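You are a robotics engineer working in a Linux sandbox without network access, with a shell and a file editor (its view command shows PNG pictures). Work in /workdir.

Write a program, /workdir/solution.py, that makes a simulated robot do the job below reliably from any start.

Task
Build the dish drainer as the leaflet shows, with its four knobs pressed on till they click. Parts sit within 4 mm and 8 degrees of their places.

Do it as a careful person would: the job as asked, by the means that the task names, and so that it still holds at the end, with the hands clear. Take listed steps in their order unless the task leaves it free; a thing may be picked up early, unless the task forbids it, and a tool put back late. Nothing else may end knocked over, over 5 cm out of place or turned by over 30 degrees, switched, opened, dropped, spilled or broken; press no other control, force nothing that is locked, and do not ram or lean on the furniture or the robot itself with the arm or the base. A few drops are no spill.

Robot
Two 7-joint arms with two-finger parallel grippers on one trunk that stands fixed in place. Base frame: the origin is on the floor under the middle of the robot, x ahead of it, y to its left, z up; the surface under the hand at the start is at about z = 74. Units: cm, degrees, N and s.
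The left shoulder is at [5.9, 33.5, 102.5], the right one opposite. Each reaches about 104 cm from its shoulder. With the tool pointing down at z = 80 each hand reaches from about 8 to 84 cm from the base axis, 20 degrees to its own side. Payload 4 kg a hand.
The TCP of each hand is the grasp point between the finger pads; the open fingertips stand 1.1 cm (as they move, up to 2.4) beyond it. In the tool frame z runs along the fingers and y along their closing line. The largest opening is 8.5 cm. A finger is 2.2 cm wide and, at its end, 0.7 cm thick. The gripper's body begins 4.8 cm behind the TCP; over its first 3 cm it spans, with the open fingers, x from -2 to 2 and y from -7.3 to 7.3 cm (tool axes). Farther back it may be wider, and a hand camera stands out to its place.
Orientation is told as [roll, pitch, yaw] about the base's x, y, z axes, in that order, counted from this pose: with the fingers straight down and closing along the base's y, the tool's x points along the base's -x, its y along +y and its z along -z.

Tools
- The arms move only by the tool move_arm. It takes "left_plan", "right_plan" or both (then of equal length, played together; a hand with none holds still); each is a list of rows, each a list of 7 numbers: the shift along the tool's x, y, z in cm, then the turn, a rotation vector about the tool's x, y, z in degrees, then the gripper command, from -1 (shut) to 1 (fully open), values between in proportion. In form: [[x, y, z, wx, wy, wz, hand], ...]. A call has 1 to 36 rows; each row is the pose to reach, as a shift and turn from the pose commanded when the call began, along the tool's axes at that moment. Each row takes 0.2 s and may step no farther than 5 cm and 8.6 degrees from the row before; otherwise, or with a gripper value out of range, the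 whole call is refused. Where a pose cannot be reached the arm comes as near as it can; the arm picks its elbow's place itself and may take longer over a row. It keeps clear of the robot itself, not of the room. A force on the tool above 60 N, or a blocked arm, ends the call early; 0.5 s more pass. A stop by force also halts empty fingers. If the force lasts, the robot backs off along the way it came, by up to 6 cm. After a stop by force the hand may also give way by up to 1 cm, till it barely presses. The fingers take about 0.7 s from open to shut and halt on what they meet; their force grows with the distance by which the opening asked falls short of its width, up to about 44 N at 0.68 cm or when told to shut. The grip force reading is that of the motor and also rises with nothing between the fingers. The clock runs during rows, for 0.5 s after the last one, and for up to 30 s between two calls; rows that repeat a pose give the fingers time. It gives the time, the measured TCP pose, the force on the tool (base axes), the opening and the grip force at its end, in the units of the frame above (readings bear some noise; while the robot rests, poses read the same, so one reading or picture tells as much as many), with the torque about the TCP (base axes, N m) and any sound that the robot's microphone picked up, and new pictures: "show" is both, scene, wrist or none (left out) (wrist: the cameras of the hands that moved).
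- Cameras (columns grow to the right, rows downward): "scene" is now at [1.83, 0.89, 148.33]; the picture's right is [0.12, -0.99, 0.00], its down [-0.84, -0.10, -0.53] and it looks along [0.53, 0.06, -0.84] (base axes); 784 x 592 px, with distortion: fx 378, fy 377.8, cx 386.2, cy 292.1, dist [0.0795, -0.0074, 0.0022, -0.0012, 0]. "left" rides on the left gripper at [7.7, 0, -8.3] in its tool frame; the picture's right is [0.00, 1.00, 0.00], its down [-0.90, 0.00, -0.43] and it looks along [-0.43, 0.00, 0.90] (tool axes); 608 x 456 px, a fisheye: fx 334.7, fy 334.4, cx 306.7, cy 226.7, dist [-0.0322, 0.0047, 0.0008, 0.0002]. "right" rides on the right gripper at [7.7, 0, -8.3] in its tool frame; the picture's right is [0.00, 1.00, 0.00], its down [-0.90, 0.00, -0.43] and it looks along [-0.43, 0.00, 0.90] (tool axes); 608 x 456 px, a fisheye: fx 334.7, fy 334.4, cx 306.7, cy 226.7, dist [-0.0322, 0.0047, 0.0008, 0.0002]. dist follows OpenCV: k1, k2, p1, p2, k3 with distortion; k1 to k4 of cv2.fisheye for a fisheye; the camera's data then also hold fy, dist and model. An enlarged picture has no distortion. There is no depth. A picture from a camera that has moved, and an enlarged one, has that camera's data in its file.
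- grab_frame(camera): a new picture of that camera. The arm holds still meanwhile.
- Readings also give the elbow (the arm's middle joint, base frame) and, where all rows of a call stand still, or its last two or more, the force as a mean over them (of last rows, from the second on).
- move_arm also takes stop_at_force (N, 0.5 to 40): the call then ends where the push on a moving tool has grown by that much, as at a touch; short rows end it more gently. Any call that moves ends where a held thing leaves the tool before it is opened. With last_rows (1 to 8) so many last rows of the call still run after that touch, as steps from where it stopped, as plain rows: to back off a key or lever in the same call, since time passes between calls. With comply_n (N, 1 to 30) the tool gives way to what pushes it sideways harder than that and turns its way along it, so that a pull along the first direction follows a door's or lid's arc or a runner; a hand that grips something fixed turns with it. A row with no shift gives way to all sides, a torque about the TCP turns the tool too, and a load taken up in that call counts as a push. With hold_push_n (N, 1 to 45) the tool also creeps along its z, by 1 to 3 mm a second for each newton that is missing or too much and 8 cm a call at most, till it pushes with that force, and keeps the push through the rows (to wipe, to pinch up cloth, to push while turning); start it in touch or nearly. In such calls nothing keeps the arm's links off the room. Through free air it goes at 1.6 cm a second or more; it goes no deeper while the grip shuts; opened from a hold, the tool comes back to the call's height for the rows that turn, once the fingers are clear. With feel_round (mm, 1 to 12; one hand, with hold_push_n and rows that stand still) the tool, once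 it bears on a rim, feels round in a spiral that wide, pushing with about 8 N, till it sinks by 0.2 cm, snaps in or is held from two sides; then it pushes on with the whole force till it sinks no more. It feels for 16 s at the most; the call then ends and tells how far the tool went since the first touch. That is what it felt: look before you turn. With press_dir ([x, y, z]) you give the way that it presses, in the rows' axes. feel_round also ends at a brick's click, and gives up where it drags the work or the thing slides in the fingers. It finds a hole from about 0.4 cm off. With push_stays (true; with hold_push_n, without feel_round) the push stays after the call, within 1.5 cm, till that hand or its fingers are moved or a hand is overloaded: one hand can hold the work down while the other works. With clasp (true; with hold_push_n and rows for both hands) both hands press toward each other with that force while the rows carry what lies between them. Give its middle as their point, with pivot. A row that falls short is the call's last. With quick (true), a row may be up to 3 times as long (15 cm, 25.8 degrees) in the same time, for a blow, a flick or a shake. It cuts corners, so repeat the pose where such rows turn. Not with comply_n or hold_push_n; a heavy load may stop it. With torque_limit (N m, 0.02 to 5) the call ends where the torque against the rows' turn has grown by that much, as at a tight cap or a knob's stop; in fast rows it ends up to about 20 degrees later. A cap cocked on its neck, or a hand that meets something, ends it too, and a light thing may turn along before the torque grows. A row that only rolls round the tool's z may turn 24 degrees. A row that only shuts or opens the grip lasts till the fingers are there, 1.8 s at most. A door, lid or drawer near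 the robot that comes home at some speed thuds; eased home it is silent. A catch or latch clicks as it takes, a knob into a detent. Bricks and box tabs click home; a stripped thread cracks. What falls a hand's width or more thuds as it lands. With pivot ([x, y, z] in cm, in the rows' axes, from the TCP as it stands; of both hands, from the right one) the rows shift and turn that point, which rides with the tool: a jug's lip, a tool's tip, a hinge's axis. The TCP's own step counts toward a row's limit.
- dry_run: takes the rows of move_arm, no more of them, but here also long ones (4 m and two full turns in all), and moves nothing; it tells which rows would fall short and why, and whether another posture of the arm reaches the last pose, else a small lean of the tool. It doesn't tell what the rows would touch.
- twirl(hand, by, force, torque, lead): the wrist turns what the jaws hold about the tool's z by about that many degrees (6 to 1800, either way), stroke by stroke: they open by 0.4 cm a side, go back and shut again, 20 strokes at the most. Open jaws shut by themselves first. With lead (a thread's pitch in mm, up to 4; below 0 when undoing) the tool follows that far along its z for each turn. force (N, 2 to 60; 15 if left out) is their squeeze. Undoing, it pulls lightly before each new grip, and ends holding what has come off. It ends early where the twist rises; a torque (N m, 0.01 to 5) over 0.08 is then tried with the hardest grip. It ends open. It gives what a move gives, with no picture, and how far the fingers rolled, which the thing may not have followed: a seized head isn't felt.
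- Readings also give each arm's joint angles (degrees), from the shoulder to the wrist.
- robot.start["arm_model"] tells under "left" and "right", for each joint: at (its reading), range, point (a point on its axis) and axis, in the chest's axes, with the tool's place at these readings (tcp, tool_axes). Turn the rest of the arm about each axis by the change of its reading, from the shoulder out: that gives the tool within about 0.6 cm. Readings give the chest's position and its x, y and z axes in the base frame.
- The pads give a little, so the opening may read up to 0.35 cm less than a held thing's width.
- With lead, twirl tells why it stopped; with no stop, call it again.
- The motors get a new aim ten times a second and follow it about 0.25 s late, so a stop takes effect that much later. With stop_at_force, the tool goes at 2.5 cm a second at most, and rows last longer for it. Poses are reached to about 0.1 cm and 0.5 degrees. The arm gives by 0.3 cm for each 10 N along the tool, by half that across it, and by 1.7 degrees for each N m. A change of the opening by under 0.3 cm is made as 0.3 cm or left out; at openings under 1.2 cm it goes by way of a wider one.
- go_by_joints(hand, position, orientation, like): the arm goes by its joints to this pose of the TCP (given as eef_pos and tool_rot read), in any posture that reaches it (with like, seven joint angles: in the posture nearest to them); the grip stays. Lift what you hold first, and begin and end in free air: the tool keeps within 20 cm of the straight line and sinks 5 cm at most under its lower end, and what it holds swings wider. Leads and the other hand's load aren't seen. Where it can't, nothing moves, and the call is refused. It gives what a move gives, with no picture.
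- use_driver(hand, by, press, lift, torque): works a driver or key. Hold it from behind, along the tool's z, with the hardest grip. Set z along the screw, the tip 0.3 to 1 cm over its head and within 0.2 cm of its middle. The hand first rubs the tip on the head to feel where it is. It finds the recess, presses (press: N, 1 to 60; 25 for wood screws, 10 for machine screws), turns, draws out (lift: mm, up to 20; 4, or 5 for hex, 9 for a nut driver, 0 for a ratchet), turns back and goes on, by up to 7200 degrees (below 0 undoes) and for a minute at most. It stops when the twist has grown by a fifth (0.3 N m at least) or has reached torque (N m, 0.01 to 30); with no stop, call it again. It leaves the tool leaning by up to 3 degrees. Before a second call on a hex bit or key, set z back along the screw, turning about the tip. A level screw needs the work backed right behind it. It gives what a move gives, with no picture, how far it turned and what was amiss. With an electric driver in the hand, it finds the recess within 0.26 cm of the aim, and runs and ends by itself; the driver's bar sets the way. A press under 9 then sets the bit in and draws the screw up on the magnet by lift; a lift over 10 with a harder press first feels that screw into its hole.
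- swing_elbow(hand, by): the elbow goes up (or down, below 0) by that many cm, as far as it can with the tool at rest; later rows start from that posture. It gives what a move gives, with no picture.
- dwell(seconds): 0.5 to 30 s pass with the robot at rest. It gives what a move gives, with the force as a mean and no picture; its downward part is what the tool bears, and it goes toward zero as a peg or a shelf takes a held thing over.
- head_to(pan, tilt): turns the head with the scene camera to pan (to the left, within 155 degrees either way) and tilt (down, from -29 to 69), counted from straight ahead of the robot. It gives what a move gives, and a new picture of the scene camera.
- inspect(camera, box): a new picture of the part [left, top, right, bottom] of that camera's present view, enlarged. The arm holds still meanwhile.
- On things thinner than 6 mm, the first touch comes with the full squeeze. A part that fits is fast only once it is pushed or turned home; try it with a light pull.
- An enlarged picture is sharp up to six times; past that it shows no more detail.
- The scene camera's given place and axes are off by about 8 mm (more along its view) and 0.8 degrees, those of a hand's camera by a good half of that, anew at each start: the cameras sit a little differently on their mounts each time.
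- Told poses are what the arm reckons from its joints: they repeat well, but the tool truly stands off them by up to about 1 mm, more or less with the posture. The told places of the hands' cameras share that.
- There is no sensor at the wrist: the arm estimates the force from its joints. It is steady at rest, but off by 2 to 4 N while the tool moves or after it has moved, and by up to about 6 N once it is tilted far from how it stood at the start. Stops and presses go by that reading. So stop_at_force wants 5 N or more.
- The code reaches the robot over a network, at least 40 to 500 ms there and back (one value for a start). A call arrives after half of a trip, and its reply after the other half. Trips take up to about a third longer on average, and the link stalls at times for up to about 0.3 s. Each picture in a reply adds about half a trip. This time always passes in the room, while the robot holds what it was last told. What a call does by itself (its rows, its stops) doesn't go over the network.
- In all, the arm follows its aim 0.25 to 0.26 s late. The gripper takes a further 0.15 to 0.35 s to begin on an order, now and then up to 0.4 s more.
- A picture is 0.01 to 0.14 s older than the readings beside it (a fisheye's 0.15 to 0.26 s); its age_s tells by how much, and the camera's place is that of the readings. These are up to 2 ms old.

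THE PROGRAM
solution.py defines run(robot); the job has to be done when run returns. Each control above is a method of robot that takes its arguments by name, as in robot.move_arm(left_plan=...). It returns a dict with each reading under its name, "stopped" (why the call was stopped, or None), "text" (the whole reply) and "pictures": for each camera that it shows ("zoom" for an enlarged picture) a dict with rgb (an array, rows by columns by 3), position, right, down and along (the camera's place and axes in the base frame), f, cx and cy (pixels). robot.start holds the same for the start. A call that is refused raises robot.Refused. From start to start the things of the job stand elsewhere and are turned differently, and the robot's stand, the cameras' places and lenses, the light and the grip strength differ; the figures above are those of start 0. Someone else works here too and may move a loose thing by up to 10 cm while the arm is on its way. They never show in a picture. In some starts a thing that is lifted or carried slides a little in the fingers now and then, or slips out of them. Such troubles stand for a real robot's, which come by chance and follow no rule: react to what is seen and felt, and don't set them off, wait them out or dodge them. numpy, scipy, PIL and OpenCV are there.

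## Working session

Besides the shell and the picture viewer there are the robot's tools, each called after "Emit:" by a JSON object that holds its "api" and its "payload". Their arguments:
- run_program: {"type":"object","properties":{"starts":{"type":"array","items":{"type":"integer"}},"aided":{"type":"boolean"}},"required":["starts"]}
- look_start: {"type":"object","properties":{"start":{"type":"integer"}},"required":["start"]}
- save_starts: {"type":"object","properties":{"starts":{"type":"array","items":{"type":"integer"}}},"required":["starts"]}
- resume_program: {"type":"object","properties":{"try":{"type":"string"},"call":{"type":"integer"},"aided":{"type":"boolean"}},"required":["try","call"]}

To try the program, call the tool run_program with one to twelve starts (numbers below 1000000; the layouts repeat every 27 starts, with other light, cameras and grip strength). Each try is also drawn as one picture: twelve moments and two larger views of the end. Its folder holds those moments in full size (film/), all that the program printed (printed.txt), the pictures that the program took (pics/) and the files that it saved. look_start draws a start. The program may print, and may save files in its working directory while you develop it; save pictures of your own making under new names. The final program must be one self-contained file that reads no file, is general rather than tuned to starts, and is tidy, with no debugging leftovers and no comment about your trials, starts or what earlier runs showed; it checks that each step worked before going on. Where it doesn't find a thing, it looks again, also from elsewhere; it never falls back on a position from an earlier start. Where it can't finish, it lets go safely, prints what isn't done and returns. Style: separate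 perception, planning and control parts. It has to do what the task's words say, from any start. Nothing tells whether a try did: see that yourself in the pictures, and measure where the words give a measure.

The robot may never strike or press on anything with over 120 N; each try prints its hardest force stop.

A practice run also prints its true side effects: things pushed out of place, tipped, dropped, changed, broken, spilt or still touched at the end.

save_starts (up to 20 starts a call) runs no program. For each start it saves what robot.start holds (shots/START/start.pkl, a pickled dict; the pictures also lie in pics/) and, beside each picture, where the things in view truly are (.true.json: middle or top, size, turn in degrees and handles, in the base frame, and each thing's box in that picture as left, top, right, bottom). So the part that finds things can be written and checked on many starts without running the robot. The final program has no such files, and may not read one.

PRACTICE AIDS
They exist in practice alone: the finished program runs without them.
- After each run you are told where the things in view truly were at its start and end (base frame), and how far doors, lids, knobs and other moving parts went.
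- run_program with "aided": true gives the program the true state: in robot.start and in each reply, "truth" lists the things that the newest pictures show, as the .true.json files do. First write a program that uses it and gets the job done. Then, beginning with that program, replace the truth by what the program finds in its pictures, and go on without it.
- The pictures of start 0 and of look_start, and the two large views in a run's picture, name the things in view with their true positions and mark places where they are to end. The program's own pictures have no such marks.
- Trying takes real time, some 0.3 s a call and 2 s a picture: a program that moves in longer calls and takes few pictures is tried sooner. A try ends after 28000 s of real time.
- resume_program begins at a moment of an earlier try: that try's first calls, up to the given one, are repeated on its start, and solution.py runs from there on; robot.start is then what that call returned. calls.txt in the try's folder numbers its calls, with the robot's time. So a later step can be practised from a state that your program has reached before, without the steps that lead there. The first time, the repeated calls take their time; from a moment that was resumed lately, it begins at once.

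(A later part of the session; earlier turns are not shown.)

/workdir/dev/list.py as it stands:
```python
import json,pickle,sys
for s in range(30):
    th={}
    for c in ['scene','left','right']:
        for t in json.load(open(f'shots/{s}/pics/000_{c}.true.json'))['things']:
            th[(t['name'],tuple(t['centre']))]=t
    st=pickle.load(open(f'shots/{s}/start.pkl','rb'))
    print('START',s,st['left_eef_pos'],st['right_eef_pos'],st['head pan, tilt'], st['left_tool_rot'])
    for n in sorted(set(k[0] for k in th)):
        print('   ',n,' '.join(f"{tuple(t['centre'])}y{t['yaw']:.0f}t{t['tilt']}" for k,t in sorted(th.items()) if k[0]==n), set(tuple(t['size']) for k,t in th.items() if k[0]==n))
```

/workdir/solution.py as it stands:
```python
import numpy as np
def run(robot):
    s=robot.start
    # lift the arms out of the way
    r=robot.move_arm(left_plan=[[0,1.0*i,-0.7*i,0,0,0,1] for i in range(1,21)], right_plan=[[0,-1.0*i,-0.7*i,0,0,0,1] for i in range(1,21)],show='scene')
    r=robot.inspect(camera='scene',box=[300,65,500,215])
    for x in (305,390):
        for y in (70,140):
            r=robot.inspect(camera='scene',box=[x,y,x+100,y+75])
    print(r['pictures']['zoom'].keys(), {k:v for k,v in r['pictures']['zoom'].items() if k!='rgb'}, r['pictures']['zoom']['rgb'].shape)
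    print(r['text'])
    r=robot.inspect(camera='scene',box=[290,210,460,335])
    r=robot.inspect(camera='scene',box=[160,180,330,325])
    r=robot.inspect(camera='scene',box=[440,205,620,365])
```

View /workdir/runs/004_start0/film.png

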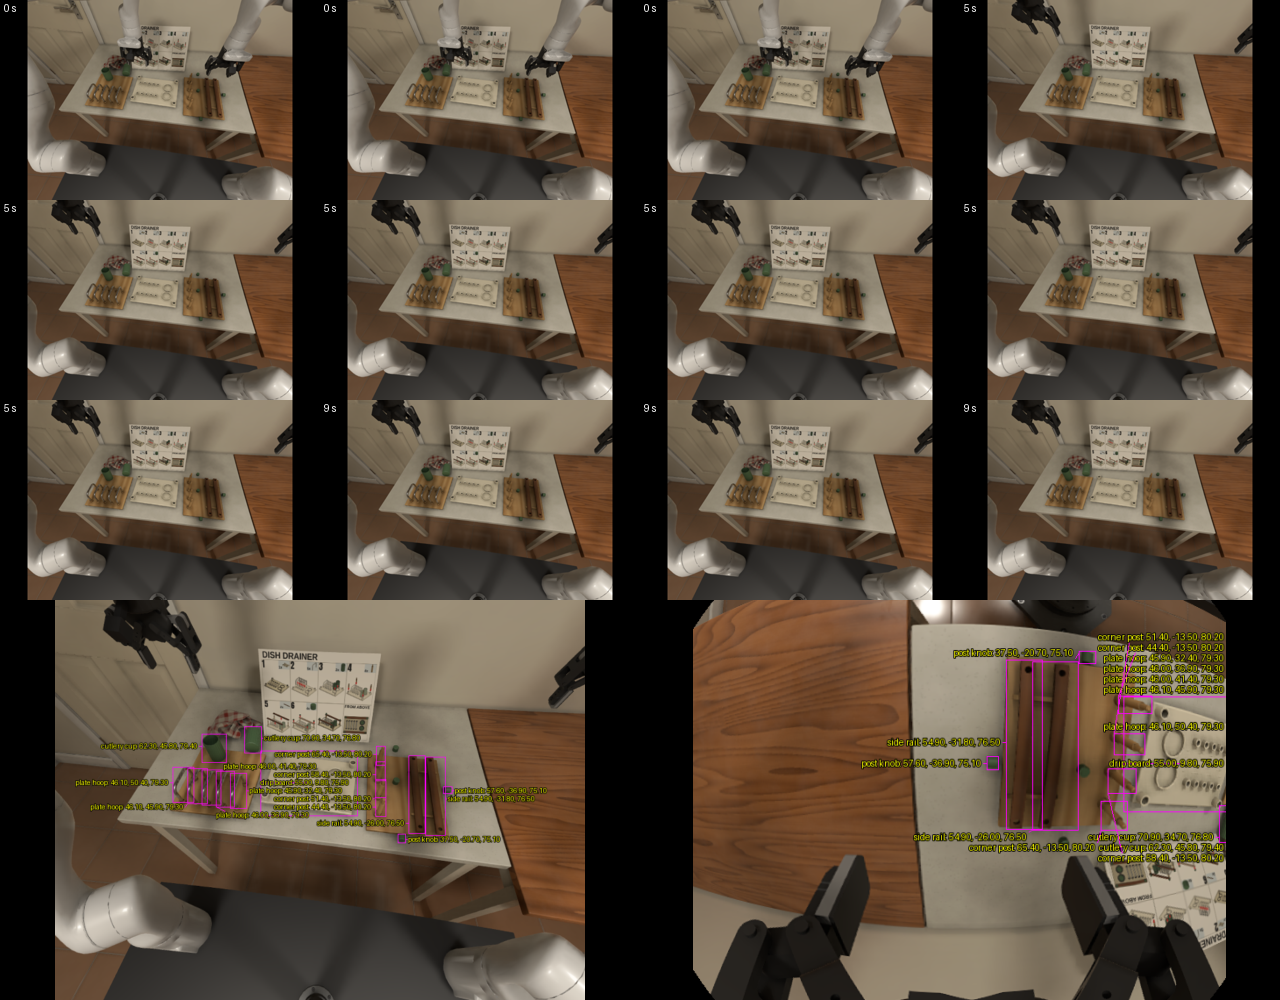

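View /workdir/runs/004_start0/pics/002_zoom.png

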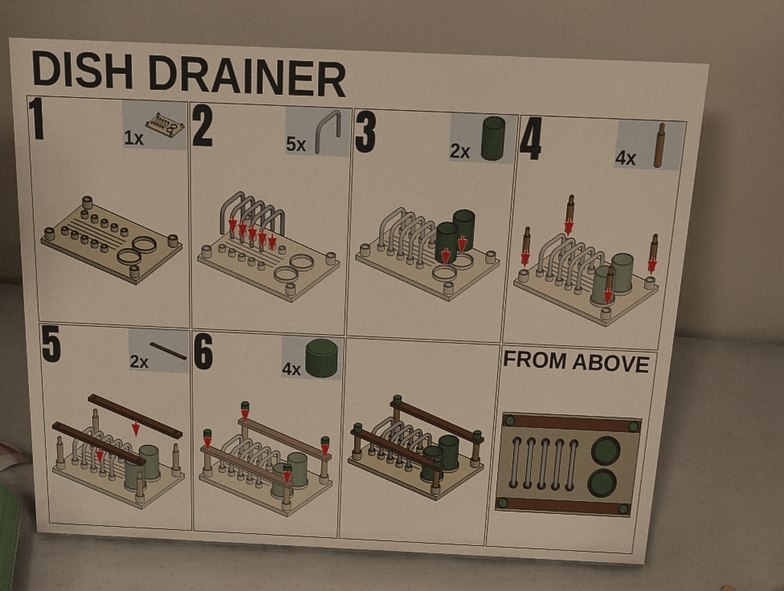

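View /workdir/runs/004_start0/pics/003_zoom.png

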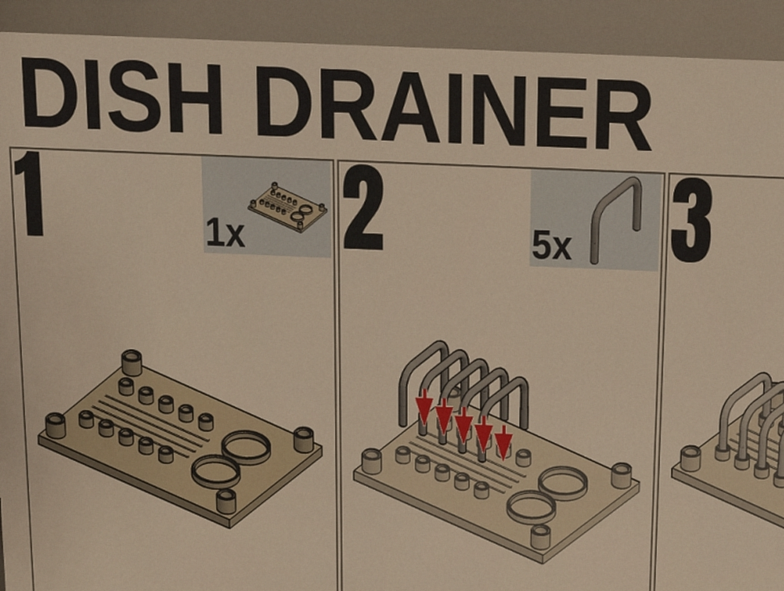

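View /workdir/runs/004_start0/pics/006_zoom.png

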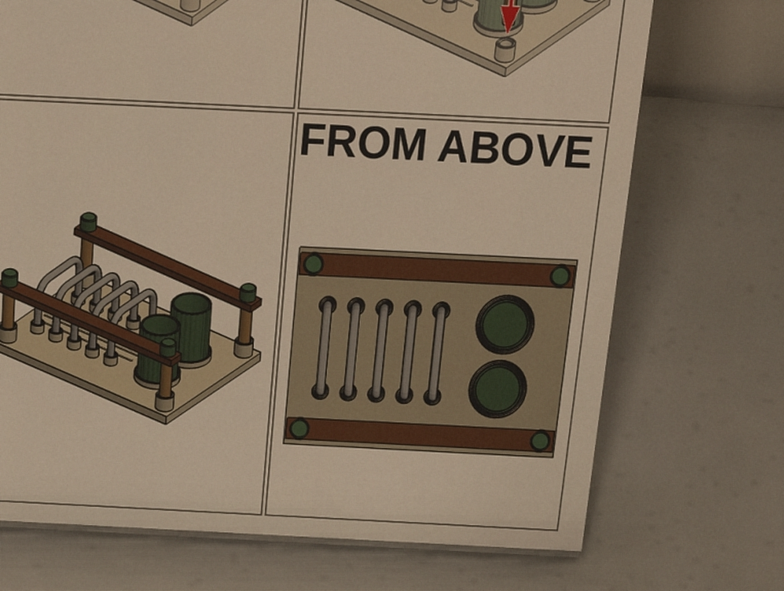

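View /workdir/runs/004_start0/pics/007_zoom.png

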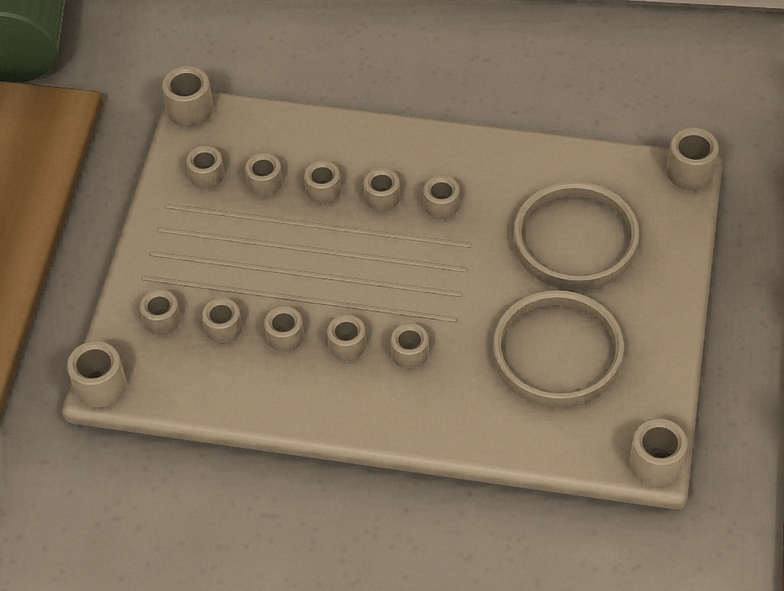

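View /workdir/runs/004_start0/pics/008_zoom.png

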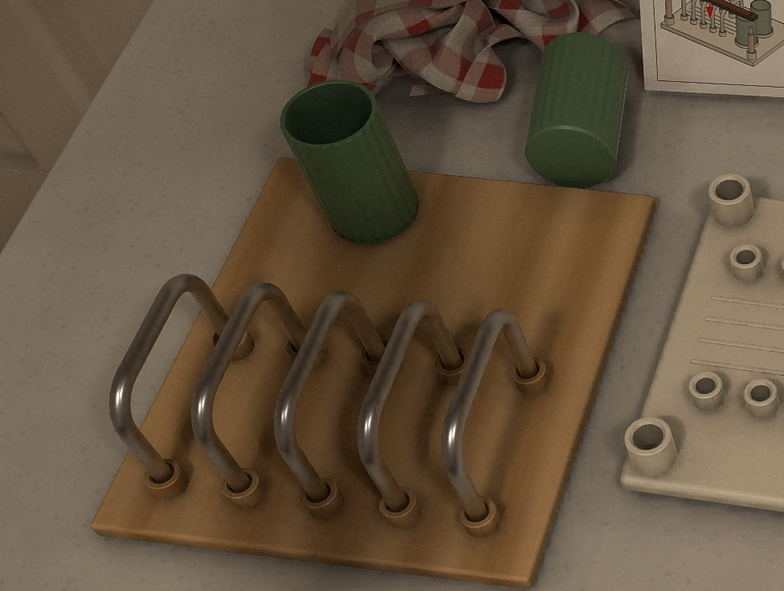

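View /workdir/runs/004_start0/pics/009_zoom.png

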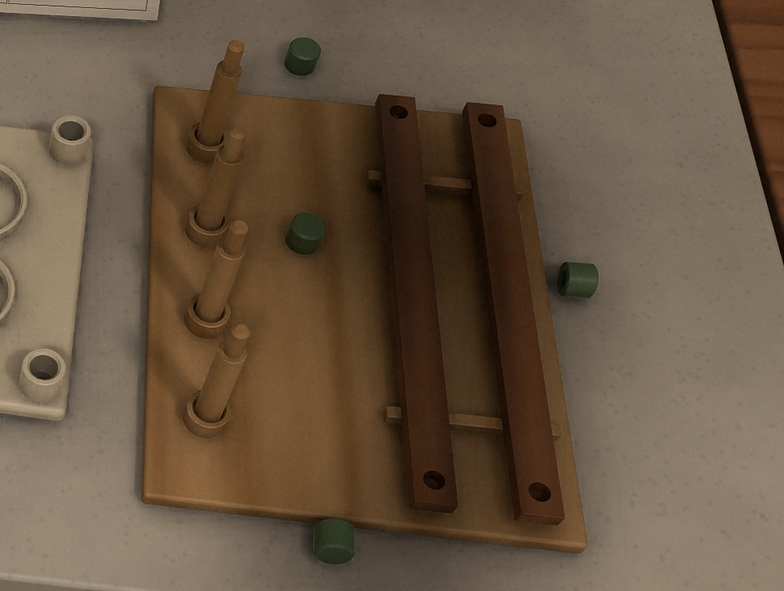

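View /workdir/dev/m0.png

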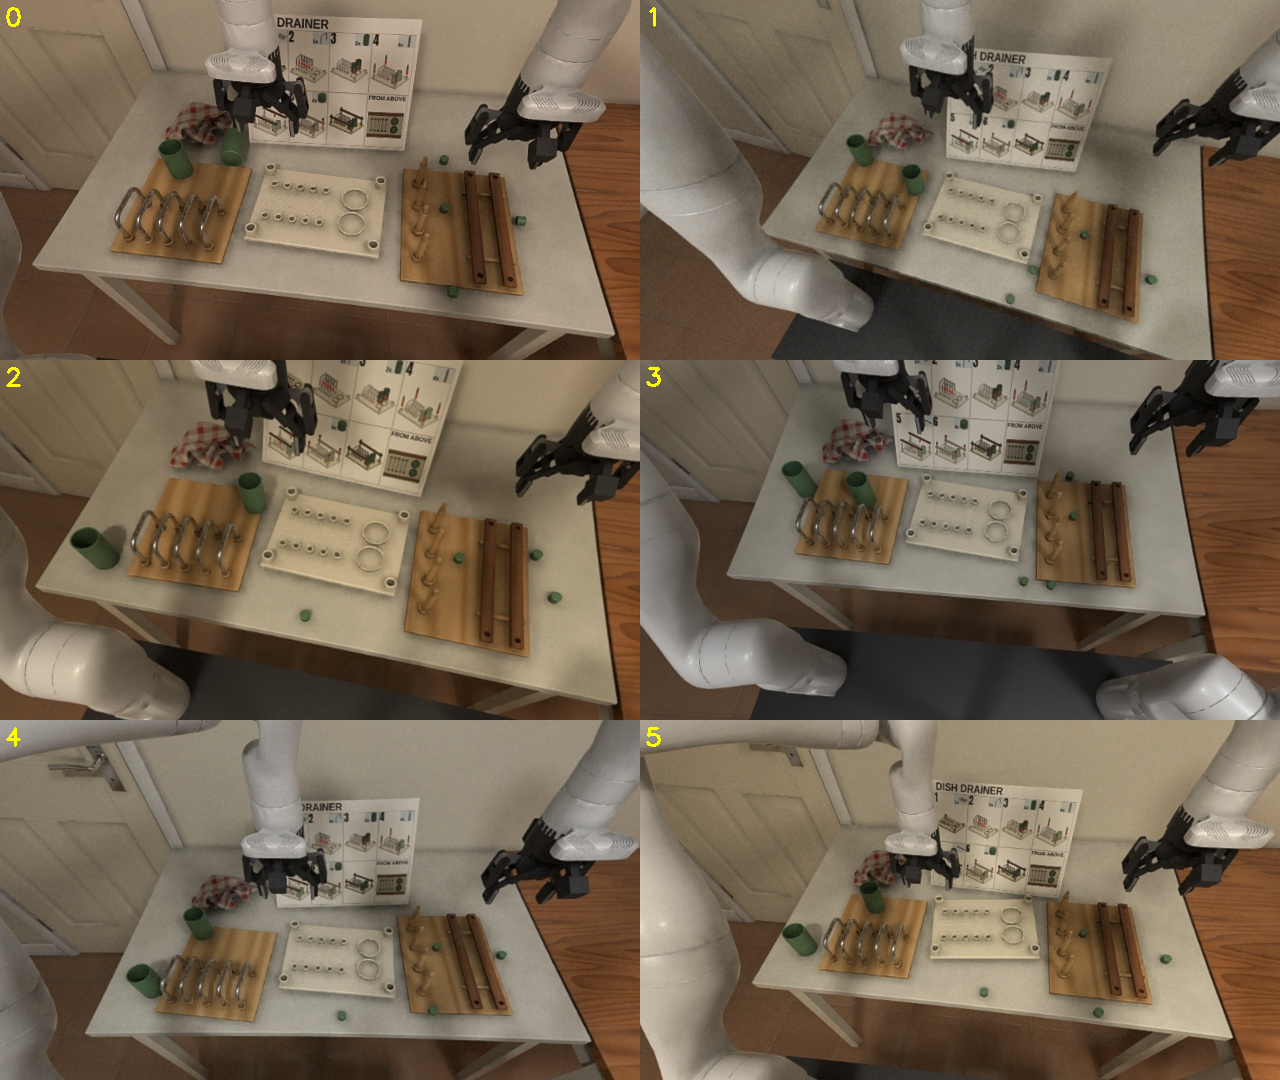

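View /workdir/dev/m1.png

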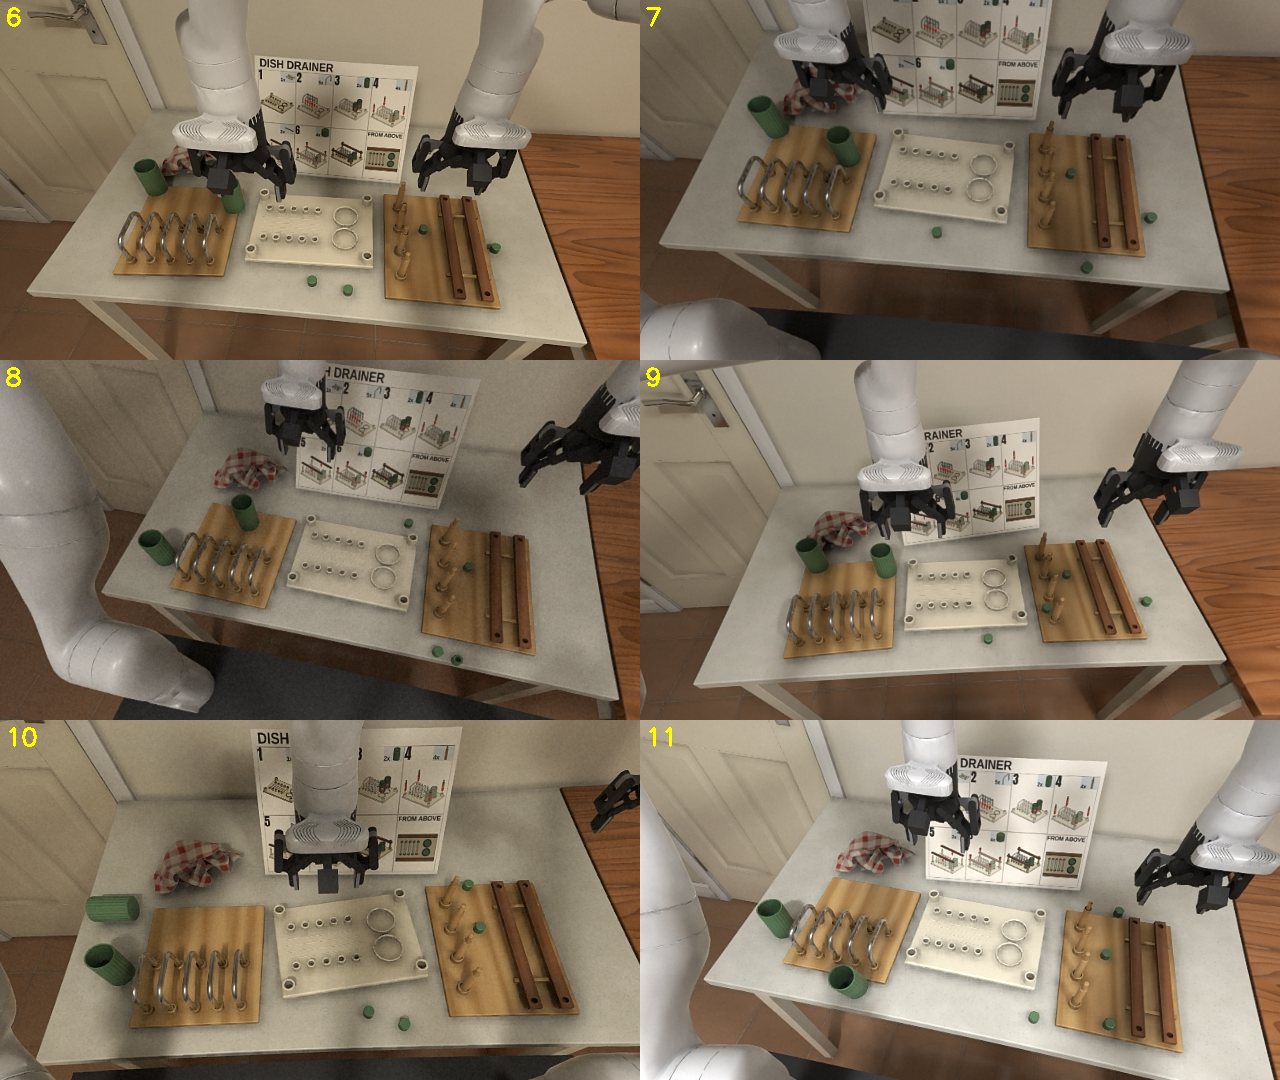

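View /workdir/dev/m4.png

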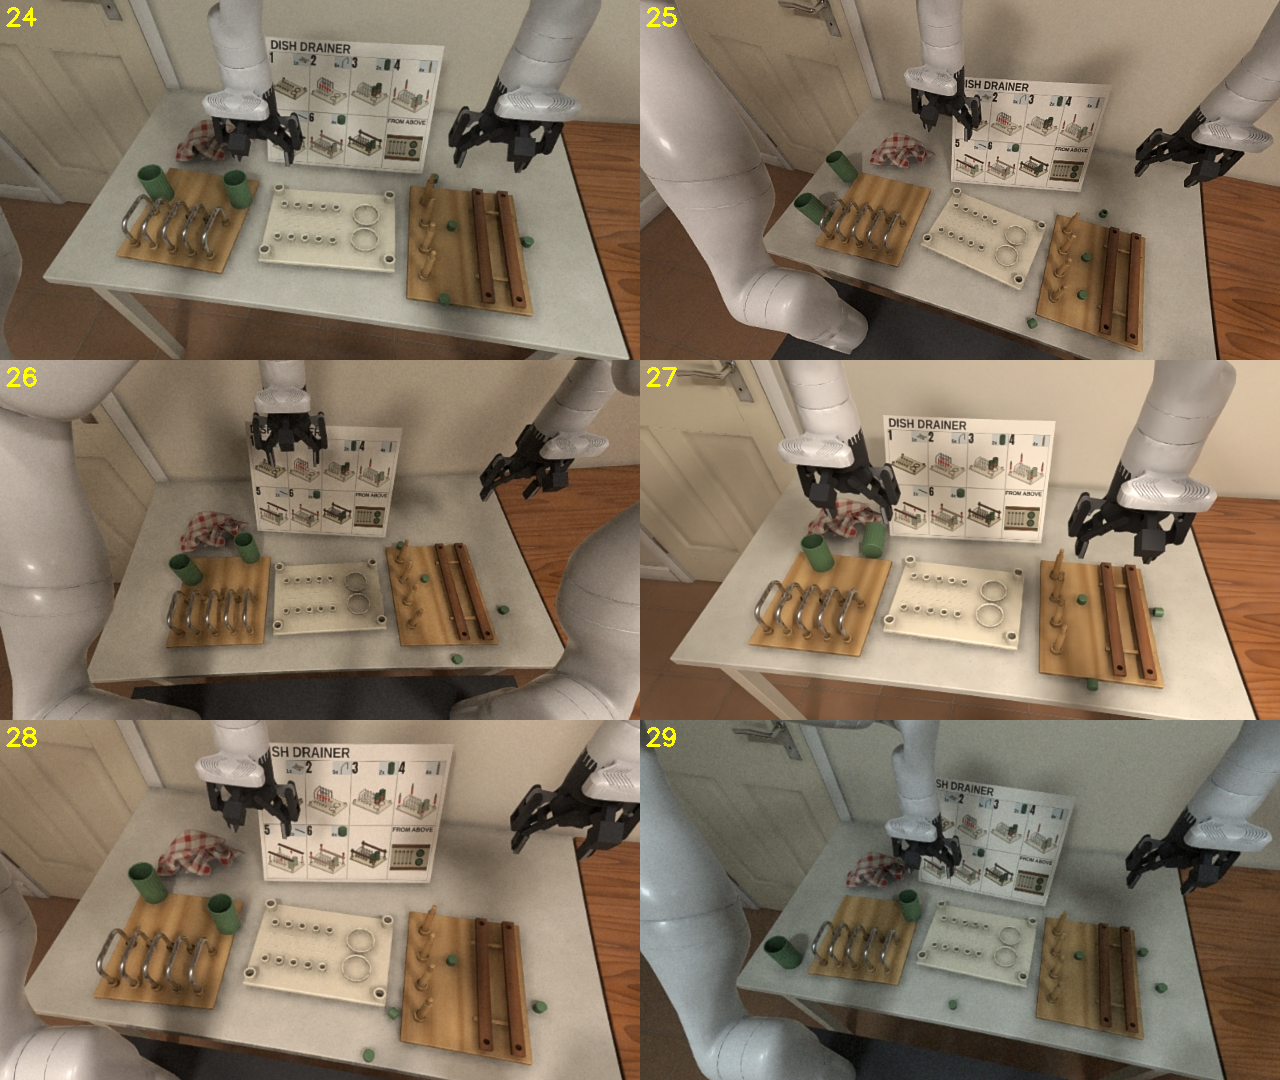

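```bash
cd /workdir
cat > dev/base.py <<'E'
import numpy as np, cv2, time, pickle
from scipy.spatial.transform import Rotation as Rot, Slerp
R0=np.diag([-1.,1,-1])
def rpy(r,p,y): return Rot.from_euler('xyz',[r,p,y],degrees=True).as_matrix()@R0
class Rig:
    def __init__(s,robot):
        s.robot=robot; s.r=dict(robot.start); s.grip={'left':1,'right':1}; s.log=[]
    def take(s,r):
        s.r.update(r); s.last=r; s.log.append({k:v for k,v in r.items()}); return r
    def pose(s,h): return np.array(s.r[h+'_eef_pos']), rpy(*s.r[h+'_tool_rot'])
    def rows(s,h,p,R,g,step=3.,ang=7.):
        p0,Ra=s.pose(h); d=Ra.T@(np.array(p)-p0); w=Rot.from_matrix(Ra.T@R).as_rotvec(degrees=True)
        n=max(1,int(np.ceil(max(np.linalg.norm(d)/step,np.linalg.norm(w)/ang))))
        return [[*(d*i/n),*(w*i/n),g] for i in range(1,n+1)]
    def go(s,h,p=None,R=None,g=None,step=3.,ang=7.,hold=0,**kw):
        if g is not None: s.grip[h]=g
        p0,Ra=s.pose(h)
        rows=s.rows(h,p0 if p is None else p,Ra if R is None else R,s.grip[h],step,ang)
        rows+= [rows[-1]]*hold
        t=time.time()
        r=s.take(s.robot.move_arm(**{h+'_plan':[[float(x) for x in q] for q in rows]},**kw))
        print(h,len(rows),'rows %.1fs'%(time.time()-t),'t',r['time'],'aim',None if p is None else np.round(p,2),'got',r[h+'_eef_pos'],r[h+'_tool_rot'],'F',r[h+'_wrist_force'],'w',r[h+'_grip_width'],r[h+'_grasp_force'],'q',r[h+'_joint angles'],r['stopped'])
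        return r
    def zoom(s,h,box):
        t=time.time()
        r=s.take(s.robot.inspect(camera=h,box=[int(b) for b in box])); print('zoom %.1fs'%(time.time()-t)); return r
    def save(s):
        pickle.dump(s.log,open('log.pkl','wb'))
def cam_pose_for(target,dist,R):
    # tool position so that the hand camera looks at target from dist
    return np.array(target)-R@(np.array([7.7,0,-8.3])+dist*np.array([-.43,0,.903]))
E
cat dev/base.py > solution.py; cat >> solution.py <<'E'
def run(robot):
    g=Rig(robot)
    g.go('right',[45,-45,105])
    B=np.array([55,9.8,76.])
    for (r,p,y,d) in [(0,0,0,34),(0,20,0,34),(0,0,-45,34),(0,0,-90,36),(20,10,-90,36),(-20,20,0,34),(20,20,0,34)]:
        R=rpy(r,p,y)
        g.go('left',cam_pose_for(B,d,R),R,hold=2,show='wrist')
        g.zoom('left',[124,90,488,363])
    print(g.last['text'])
    print(g.log[-2]['text'])
    g.save()
E
```

```text
(no output)
```

Emit:
{"api": "run_program", "payload": {"starts": [0]}}

```text
start 0: the program ran to its end; ended at 25 s after 15 calls; force stops 0; side effects: none; picture: runs/005_start0/film.png
truly, at the start (base frame, cm): drip board middle [55.0, 9.8, 75.9], turned -92.0 degrees; plate hoop middle [46.1, 50.4, 79.3], turned -91.0 degrees; plate hoop middle [46.1, 45.9, 79.3], turned -91.0 degrees; plate hoop middle [46.0, 41.4, 79.3], turned -91.0 degrees; plate hoop middle [46.0, 36.9, 79.3], turned -91.0 degrees; plate hoop middle [45.9, 32.4, 79.3], turned -91.0 degrees; cutlery cup middle [62.3, 45.8, 79.4], turned 126.0 degrees; cutlery cup middle [70.9, 34.7, 76.8], turned -82.0 degrees; corner post middle [44.4, -13.5, 80.2], turned -90.0 degrees; corner post middle [51.4, -13.5, 80.2], turned -90.0 degrees; corner post middle [58.4, -13.5, 80.2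], turned -90.0 degrees; corner post middle [65.4, -13.5, 80.2], turned -90.0 degrees; side rail middle [54.9, -26.0, 76.5], turned 0.0 degrees; side rail middle [54.9, -31.8, 76.5], turned 0.0 degrees; post knob middle [57.6, -36.9, 75.1], turned -11.0 degrees; post knob middle [37.5, -20.7, 75.1], turned 79.0 degrees
truly, at the end (base frame, cm): drip board middle [55.0, 9.8, 75.9], turned -92.0 degrees; plate hoop middle [46.1, 50.4, 79.3], turned -91.0 degrees; plate hoop middle [46.1, 45.9, 79.3], turned -91.0 degrees; plate hoop middle [46.0, 41.4, 79.3], turned -91.0 degrees; plate hoop middle [46.0, 36.9, 79.3], turned -91.0 degrees; plate hoop middle [45.9, 32.4, 79.3], turned -91.0 degrees; cutlery cup middle [62.3, 45.8, 79.4], turned 126.0 degrees; cutlery cup middle [70.9, 34.7, 76.8], turned -82.0 degrees; corner post middle [44.4, -13.5, 80.2], turned -90.0 degrees; corner post middle [51.4, -13.5, 80.2], turned -90.0 degrees; corner post middle [58.4, -13.5, 80.2], turned -90.0 degrees; corner post middle [65.4, -13.5, 80.2], turned -90.0 degrees; side rail middle [54.9, -26.0, 76.5], turned 0.0 degrees; side rail middle [54.9, -31.8, 76.5], turned 0.0 degrees; post knob middle [57.6, -36.9, 75.1], turned -11.0 degrees; post knob middle [37.5, -20.7, 75.1], turned 79.0 degrees
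right 8 rows 0.9s t 2.3 aim [ 45 -45 105] got [44.94, -45.09, 105.05] [0.2, -0.2, 0.1] F [0.3, 1.3, 0.3] w 8.53 0.1 q [-62.5, 28.4, -70.2, 88.0, 26.6, 82.3, 171.1] None
left 6 rows 1.5s t 4.3 aim [48.08  9.8  98.4 ] got [48.01, 9.82, 98.39] [0.0, -0.1, 0.0] F [0.3, -0.3, -0.1] w 8.53 0.1 q [3.2, 32.3, -42.3, 83.2, 22.2, 73.0, 132.4] None
zoom 0.9s
left 5 rows 1.5s t 7.0 aim [56.16  9.8  99.42] got [56.2, 9.75, 99.41] [0.0, 19.9, 0.0] F [-0.2, -0.5, 0.6] w 8.53 0.2 q [11.2, 57.0, -38.6, 34.6, 20.5, 111.2, 145.5] None
zoom 0.9s
left 9 rows 1.7s t 10.2 aim [50.11 14.69 98.4 ] got [50.12, 14.64, 98.43] [-0.2, 0.1, -45.0] F [0.8, -0.6, 2.3] w 8.53 0.1 q [-10.6, 37.9, -58.6, 83.1, 32.4, 77.2, 175.2] None
zoom 0.8s
left 9 rows 1.6s t 12.6 aim [ 55.    17.58 100.21] got [52.68, 16.25, 99.37] [-0.3, 0.0, -68.8] F [0.0, -0.9, 1.0] w 8.53 0.1 q [-12.0, 73.1, -115.4, 78.0, 76.7, 117.5, 175.7] None
zoom 0.9s
left 7 rows 1.6s t 15.5 aim [46.72 13.51 99.75] got [46.67, 13.45, 99.73] [20.4, 10.0, -90.0] F [-0.6, 0.3, 1.6] w 8.53 0.1 q [-6.5, 62.5, -107.5, 101.5, 78.6, 112.6, 175.3] None
zoom 0.8s
left 18 rows 2.4s t 20.5 aim [55.7  17.46 98.15] got [55.72, 17.54, 98.1] [-19.8, 20.2, 0.5] F [0.8, 0.3, -2.2] w 8.53 0.0 q [-20.4, 68.2, -89.8, 57.6, 42.7, 102.0, 131.0] None
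zoom 1.0s
left 8 rows 2.0s t 24.1 aim [55.7   2.14 98.15] got [55.65, 6.85, 98.19] [7.7, 19.8, 0.0] F [0.9, 0.1, 0.4] w 8.53 0.0 q [20.8, 60.9, -31.3, 25.7, 22.3, 117.1, 146.0] None
zoom 0.8s
1.38 times; it has an f, cx and cy of its own
time: 24.1
left_eef_pos: [55.65, 6.85, 98.19]
left_tool_rot: [7.7, 19.8, 0.0]
left_wrist_force: [0.9, 0.1, 0.4]
left_wrist_torque: [0.02, 0.18, 0.11]
left_grip_width: 8.53
left_grasp_force: 0.0
left_joint angles: [20.8, 60.9, -31.3, 25.7, 22.3, 117.1, 146.0]
left_elbow: [40.5, 20.58, 123.2]
left hand out of reach, approached as far as the arm can: row 5 (row 5: joint 6 at its end (1 is at the shoulder); short by 2.1 cm and 6.0 degrees)
right_eef_pos: [44.95, -45.06, 105.0]
right_tool_rot: [0.1, 0.0, 0.1]
right_wrist_force: [-0.1, 0.7, 0.4]
right_wrist_torque: [-0.23, -0.23, 0.12]
right_grip_width: 8.53
right_grasp_force: 0.0
right_joint angles: [-62.2, 28.4, -70.0, 88.0, 26.7, 82.4, 170.9]
right_elbow: [14.2, -50.7, 139.82]
left joints allow a turn about the tool's z of: [30.0, -330.0]
chest position: [-0.0, 0.01, 102.48]
chest axes: [[1.0, 0.0, 0.0], [0.0, 1.0, 0.0], [0.0, 0.0, 1.0]]
head pan, tilt: [6.8, 57.7]
```

```bash
cd /workdir; ls runs runs/*/ | tail -20
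```

```text
runs/002_start1/:
pics

runs/004_start0/:
calls.txt
film
film.png
pics
printed.txt
solution.py

runs/005_start0/:
calls.txt
film
film.png
log.pkl
pics
printed.txt
solution.py
```

```bash
cd /workdir; ls runs/005_start0/pics; cat runs/005_start0/pics/003_zoom.json; python3 -c "
import pickle
L=pickle.load(open('runs/005_start0/log.pkl','rb'))
for r in L[:3]:
    print(list(r.keys())); print({k:{a:b for a,b in v.items() if a!='rgb'} for k,v in r.get('pictures',{}).items()})
"
```

```text
000_left.json
000_left.png
000_right.json
000_right.png
000_scene.json
000_scene.png
002_left.json
002_left.png
003_zoom.json
003_zoom.png
004_left.json
004_left.png
006_zoom.json
006_zoom.png
007_left.json
007_left.png
008_zoom.json
008_zoom.png
009_left.json
009_left.png
011_zoom.json
011_zoom.png
012_left.json
012_left.png
013_zoom.json
013_zoom.png
014_left.json
014_left.png
016_zoom.json
016_zoom.png
017_left.json
017_left.png
018_zoom.json
018_zoom.png
{"position": [40.21, 9.86, 106.79], "right": [-0.0007, 1.0, -0.0013], "down": [0.9022, 0.0012, 0.4313], "along": [0.4313, -0.0009, -0.9022], "f": 460.8, "cx": 305.3, "cy": 304.1, "age_s": 0.201}['stopped', 'text', 'time', 'left_eef_pos', 'left_tool_rot', 'left_wrist_force', 'left_wrist_torque', 'left_grip_width', 'left_grasp_force', 'left_joint angles', 'left_elbow', 'right_eef_pos', 'right_tool_rot', 'right_wrist_force', 'right_wrist_torque', 'right_grip_width', 'right_grasp_force', 'right_joint angles', 'right_elbow', "right joints allow a turn about the tool's z of", 'chest position', 'chest axes', 'head pan, tilt', 'pictures']
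{}
['stopped', 'text', 'time', 'left_eef_pos', 'left_tool_rot', 'left_wrist_force', 'left_mean force', 'left_wrist_torque', 'left_grip_width', 'left_grasp_force', 'left_joint angles', 'left_elbow', 'right_eef_pos', 'right_tool_rot', 'right_wrist_force', 'right_mean force', 'right_wrist_torque', 'right_grip_width', 'right_grasp_force', 'right_joint angles', 'right_elbow', "left joints allow a turn about the tool's z of", 'chest position', 'chest axes', 'head pan, tilt', 'pictures']
{'left': {'position': array([ 40.21,   9.85, 106.77]), 'right': array([-8.e-04,  1.e+00, -1.e-03]), 'down': array([0.9024, 0.0012, 0.431 ]), 'along': array([ 4.310e-01, -5.000e-04, -9.024e-01]), 'f': 334.7, 'cx': 306.7, 'cy': 226.7, 'fy': 334.4, 'dist': array([-0.0322,  0.0047,  0.0008,  0.0002]), 'model': 'fisheye', 'age_s': 0.203}}
['stopped', 'text', '1.38 times; it has an f, cx and cy of its own', 'pictures']
{'zoom': {'position': array([ 40.21,   9.86, 106.79]), 'right': array([-7.0e-04,  1.0e+00, -1.3e-03]), 'down': array([0.9022, 0.0012, 0.4313]), 'along': array([ 4.313e-01, -9.000e-04, -9.022e-01]), 'f': 460.8, 'cx': 305.3, 'cy': 304.1, 'age_s': 0.201}}
```

View /workdir/runs/005_start0/pics/003_zoom.png

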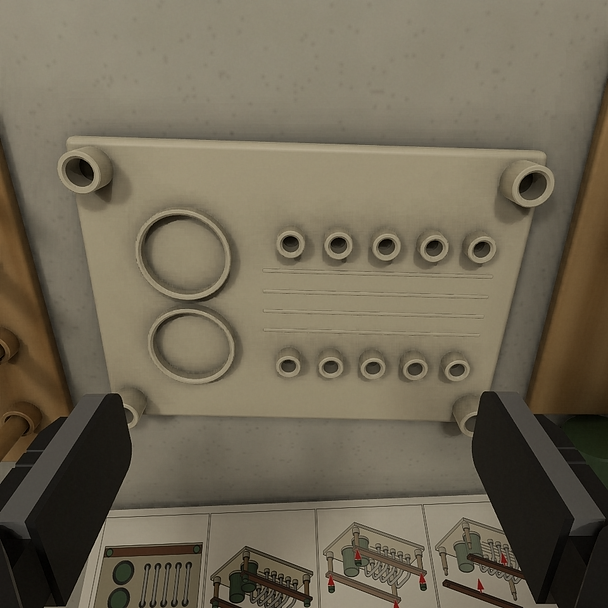

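```bash
cd /workdir; cat > dev/vis.py <<'E'
import numpy as np, cv2, pickle, json, glob
from scipy.spatial.transform import Rotation as Rot
from scipy.optimize import least_squares
from scipy.ndimage import map_coordinates
def unit(v): 
    v=np.asarray(v,float); return v/np.linalg.norm(v,axis=-1,keepdims=True)
class View:
    def __init__(s,pic,mount=None):
        s.pic=pic; s.rgb=pic['rgb']; s.p0=np.array(pic['position'],float)
        M=np.array([pic['right'],pic['down'],pic['along']],float).T
        u,_,vt=np.linalg.svd(M); s.R0=u@vt
        s.f=np.array([pic['f'],pic.get('fy',pic['f'])]); s.c=np.array([pic['cx'],pic['cy']]); s.model=pic.get('model'); s.dist=np.array(pic.get('dist',[0]*5),float)
        s.set(np.zeros(6) if mount is None else mount)
        s.gray=cv2.GaussianBlur(np.log(s.rgb.astype(np.float32).mean(2)+20),(0,0),0.8)
    def set(s,m):
        s.p=s.p0+s.R0@m[:3]; s.R=s.R0@Rot.from_rotvec(m[3:6],degrees=True).as_matrix()
    def project(s,P):
        q=(np.asarray(P,float)-s.p)@s.R
        if s.model=='fisheye':
            r=np.hypot(q[...,0],q[...,1])+1e-9; t=np.arctan2(r,q[...,2]); k=s.dist
            d=t*(1+k[0]*t**2+k[1]*t**4+k[2]*t**6+k[3]*t**8); u=q[...,:2]*(d/r)[...,None]
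        else:
            u=q[...,:2]/np.maximum(q[...,2:],1e-3)
            if s.model=='radial':
                k=s.dist; x,y=u[...,0],u[...,1]; r2=x*x+y*y; g=1+k[0]*r2+k[1]*r2**2+k[4]*r2**3
                u=np.stack([x*g+2*k[2]*x*y+k[3]*(r2+2*x*x),y*g+k[2]*(r2+2*y*y)+2*k[3]*x*y],-1)
        return u*s.f+s.c
    def ray(s,uv):
        uv=np.asarray(uv,float); K=np.array([[s.f[0],0,s.c[0]],[0,s.f[1],s.c[1]],[0,0,1]]); a=uv.reshape(-1,1,2)
        if s.model=='fisheye': u=cv2.fisheye.undistortPoints(a,K,s.dist[:4])
        else: u=cv2.undistortPoints(a,K,s.dist)
        u=u.reshape(uv.shape); return unit(np.concatenate([u,np.ones(u.shape[:-1]+(1,))],-1)@s.R.T)
    def onz(s,uv,z):
        d=s.ray(uv); return s.p+d*((z-s.p[2])/d[...,2])[...,None]
def load(run,kind=None):
    import PIL.Image
    out=[]
    for f in sorted(glob.glob(f'{run}/pics/*.json')):
        if 'true' in f or (kind and kind not in f.split('/')[-1]): continue
        d=json.load(open(f)); d['rgb']=np.array(PIL.Image.open(f[:-5]+'.png').convert('RGB')); d['file']=f; out.append(d)
    return out
def topview(v,z,x0,x1,y0,y1,res):
    X,Y=np.meshgrid(np.arange(x1,x0,-res),np.arange(y1,y0,-res),indexing='ij')
    uv=v.project(np.stack([X,Y,np.full_like(X,z)],-1)).astype(np.float32)
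    return cv2.remap(v.rgb,uv[...,0],uv[...,1],cv2.INTER_LINEAR)
def circle(c,r,n=24,ax=(1,0,0),ay=(0,1,0),a0=0,a1=2*np.pi):
    a=a0+(np.arange(n)+.5)/n*(a1-a0); o=np.cos(a)[:,None]*np.array(ax)+np.sin(a)[:,None]*np.array(ay)
    t=-np.sin(a)[:,None]*np.array(ax)+np.cos(a)[:,None]*np.array(ay)
    return np.array(c)+r*o,t,o
def search(v,P,T,O,pol,w,thr=0.02):
    uv=v.project(P); t=unit(v.project(P+.01*T)-uv); n=np.stack([t[:,1],-t[:,0]],1)
    n*=np.sign(((v.project(P+.01*O)-uv)*n).sum(1)+1e-12)[:,None]
    s=np.arange(-w-1,w+1.01,.5); q=uv[:,None]+s[None,:,None]*n[:,None]
    I=np.mean([map_coordinates(v.gray,[q[...,1]+k*t[:,None,1],q[...,0]+k*t[:,None,0]],order=1,mode='nearest') for k in (-1,0,1)],0)
    G=I[:,2:]-I[:,:-2]; G=np.where(pol[:,None]==0,np.abs(G),G*pol[:,None]); s=s[1:-1]
    j=np.argmax(G[:,1:-1],1)+1; i=np.arange(len(P)); a,b,c=G[i,j-1],G[i,j],G[i,j+1]
    ok=(b>thr)&(b>=a)&(b>=c)&(uv[:,0]>2)&(uv[:,1]>2)&(uv[:,0]<v.rgb.shape[1]-3)&(uv[:,1]<v.rgb.shape[0]-3)
    d=s[j]+.5*np.clip(.5*(a-c)/np.minimum(a-2*b+c,-1e-9),-1,1)
    return uv+d[:,None]*n,n,ok
def draw(v,P,name,scale=1,e=None):
    im=cv2.resize(v.rgb[...,::-1].copy(),None,fx=scale,fy=scale,interpolation=cv2.INTER_CUBIC)
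    for u in v.project(P):
        if np.all(np.abs(u)<5000): cv2.circle(im,tuple(np.round(((u+.5)*scale-.5)).astype(int)),0,(0,0,255),-1)
    if name: cv2.imwrite(name,im)
    return im
E
cat > dev/t1.py <<'E'
from vis import *
V=[View(p) for p in load('../runs/005_start0','zoom')]
v=V[0]
for uv,z in [((80,172),77.8),((533,186),77.8),((291,243),76.8),((482,249),76.8),((289,366),76.8),((457,370),76.8),((185,257),76),((192,347),76)]:
    p=v.onz(np.array(uv,float),z)-[55,9.8,0]; a=np.radians(92); print(np.round([p[0]*np.cos(a)-p[1]*np.sin(a),p[0]*np.sin(a)+p[1]*np.cos(a)],2))
E
cd dev; python3 t1.py
```

```text
[14.14 -9.41]
[-13.84  -9.57]
[ 1.12 -5.01]
[-11.91  -5.05]
[1.05 4.88]
[-11.95   4.77]
[ 8.6  -3.45]
[8.62 3.93]
```

```bash
cd /workdir; cat > dev/t2.py <<'E'
from vis import *
V=[View(p) for p in load('../runs/005_start0','zoom')]
names='bx by yaw  cx cy cz cr cR  hx hs hy hz hr hR  rx ry rz rr rR'.split()
x=np.r_[55,9.8,-92, 14,9.5,77.8,.9,1.25, 1,3.25,4.9,76.8,.62,1., 8.5,3.7,76,3.0,3.4, np.zeros(6)]
def model(x):
    d=dict(zip(names,x)); C=[]
    for a in (-1,1):
        for b in (-1,1): C+=[((a*d['cx'],b*d['cy'],d['cz']),d['cr'],1,32),((a*d['cx'],b*d['cy'],d['cz']),d['cR'],-1,32)]
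        for i in range(5): C+=[((d['hx']-i*d['hs'],a*d['hy'],d['hz']),d['hr'],1,24),((d['hx']-i*d['hs'],a*d['hy'],d['hz']),d['hR'],-1,24)]
        C+=[((d['rx'],a*d['ry'],d['rz']),d['rr'],1,48),((d['rx'],a*d['ry'],d['rz']),d['rR'],-1,48)]
    R=Rot.from_euler('z',d['yaw'],degrees=True).as_matrix()
    Q=[circle(c,r,n) for c,r,p,n in C]
    P,T,O=[np.vstack([q[k] for q in Q])@R.T for k in range(3)]
    return P+[d['bx'],d['by'],0],T,O,np.concatenate([[p]*n for c,r,p,n in C])
for w in (7,5,3,2,2):
    P,T,O,pol=model(x); E=[]
    for v in V: v.set(x[-6:]); E.append(search(v,P,T,O,pol,w,.03))
    def res(x):
        P=model(x)[0]; r=[]
        for v,(e,n,ok) in zip(V,E): v.set(x[-6:]); r.append(((v.project(P)-e)*n).sum(1)[ok])
        return np.concatenate(r+[x[-6:]])
    s=least_squares(res,x,loss='cauchy',f_scale=max(.4,w/5)); x=s.x
    print(w,len(s.fun),np.median(np.abs(s.fun)),dict(zip(names,np.round(x,3).tolist())),np.round(x[-6:],3))
P=model(x)[0]
for v,(e,n,ok) in zip(V,E):
    def r2(t): return ((v.project(P+[t[0],t[1],0])-e)*n).sum(1)[ok]
    print(np.round(least_squares(r2,[0,0],loss='cauchy',f_scale=.4).x,3),ok.sum())
cv2.imwrite('o.png',draw(V[1],P,None,2)[250:900,100:1150])
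E
cd dev; time python3 t2.py
```

```text
7 6006 0.28467104155802103 {'bx': 54.856, 'by': 9.793, 'yaw': -92.088, 'cx': 14.076, 'cy': 9.385, 'cz': 77.833, 'cr': 0.839, 'cR': 1.272, 'hx': 1.011, 'hs': 3.264, 'hy': 4.895, 'hz': 76.999, 'hr': 0.543, 'hR': 0.934, 'rx': 8.445, 'ry': 3.668, 'rz': 76.607, 'rr': 2.906, 'rR': 3.285} [ 0.107  0.069 -0.176  0.094  0.05   0.419]
5 6119 0.20681162354999555 {'bx': 54.855, 'by': 9.798, 'yaw': -92.087, 'cx': 14.068, 'cy': 9.379, 'cz': 77.831, 'cr': 0.855, 'cR': 1.287, 'hx': 1.011, 'hs': 3.262, 'hy': 4.891, 'hz': 77.003, 'hr': 0.564, 'hR': 0.95, 'rx': 8.443, 'ry': 3.666, 'rz': 76.615, 'rr': 2.913, 'rR': 3.295} [ 0.116  0.073 -0.159  0.102  0.041  0.426]
3 6103 0.19829228840700489 {'bx': 54.855, 'by': 9.801, 'yaw': -92.107, 'cx': 14.081, 'cy': 9.387, 'cz': 77.835, 'cr': 0.856, 'cR': 1.288, 'hx': 1.014, 'hs': 3.265, 'hy': 4.897, 'hz': 77.005, 'hr': 0.565, 'hR': 0.951, 'rx': 8.455, 'ry': 3.67, 'rz': 76.613, 'rr': 2.915, 'rR': 3.298} [ 0.113  0.071 -0.194  0.1    0.045  0.449]
2 6079 0.1918912620316819 {'bx': 54.856, 'by': 9.804, 'yaw': -92.098, 'cx': 14.094, 'cy': 9.394, 'cz': 77.835, 'cr': 0.855, 'cR': 1.29, 'hx': 1.018, 'hs': 3.268, 'hy': 4.902, 'hz': 77.004, 'hr': 0.566, 'hR': 0.952, 'rx': 8.468, 'ry': 3.675, 'rz': 76.612, 'rr': 2.918, 'rR': 3.302} [ 0.115  0.07  -0.231  0.097  0.042  0.442]
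2 6076 0.19122768404909185 {'bx': 54.856, 'by': 9.804, 'yaw': -92.098, 'cx': 14.094, 'cy': 9.394, 'cz': 77.835, 'cr': 0.856, 'cR': 1.29, 'hx': 1.018, 'hs': 3.268, 'hy': 4.902, 'hz': 77.004, 'hr': 0.567, 'hR': 0.952, 'rx': 8.468, 'ry': 3.675, 'rz': 76.612, 'rr': 2.918, 'rR': 3.302} [ 0.115  0.069 -0.231  0.096  0.042  0.441]
[0.001 0.005] 858
[ 0.002 -0.006] 800
[0.008 0.011] 922
[0.001 0.003] 890
[-0.005 -0.008] 918
[ 0.007 -0.004] 886
[-0.014 -0.001] 796
real	0m1.825s
user	0m3.052s
sys	0m0.084s
```

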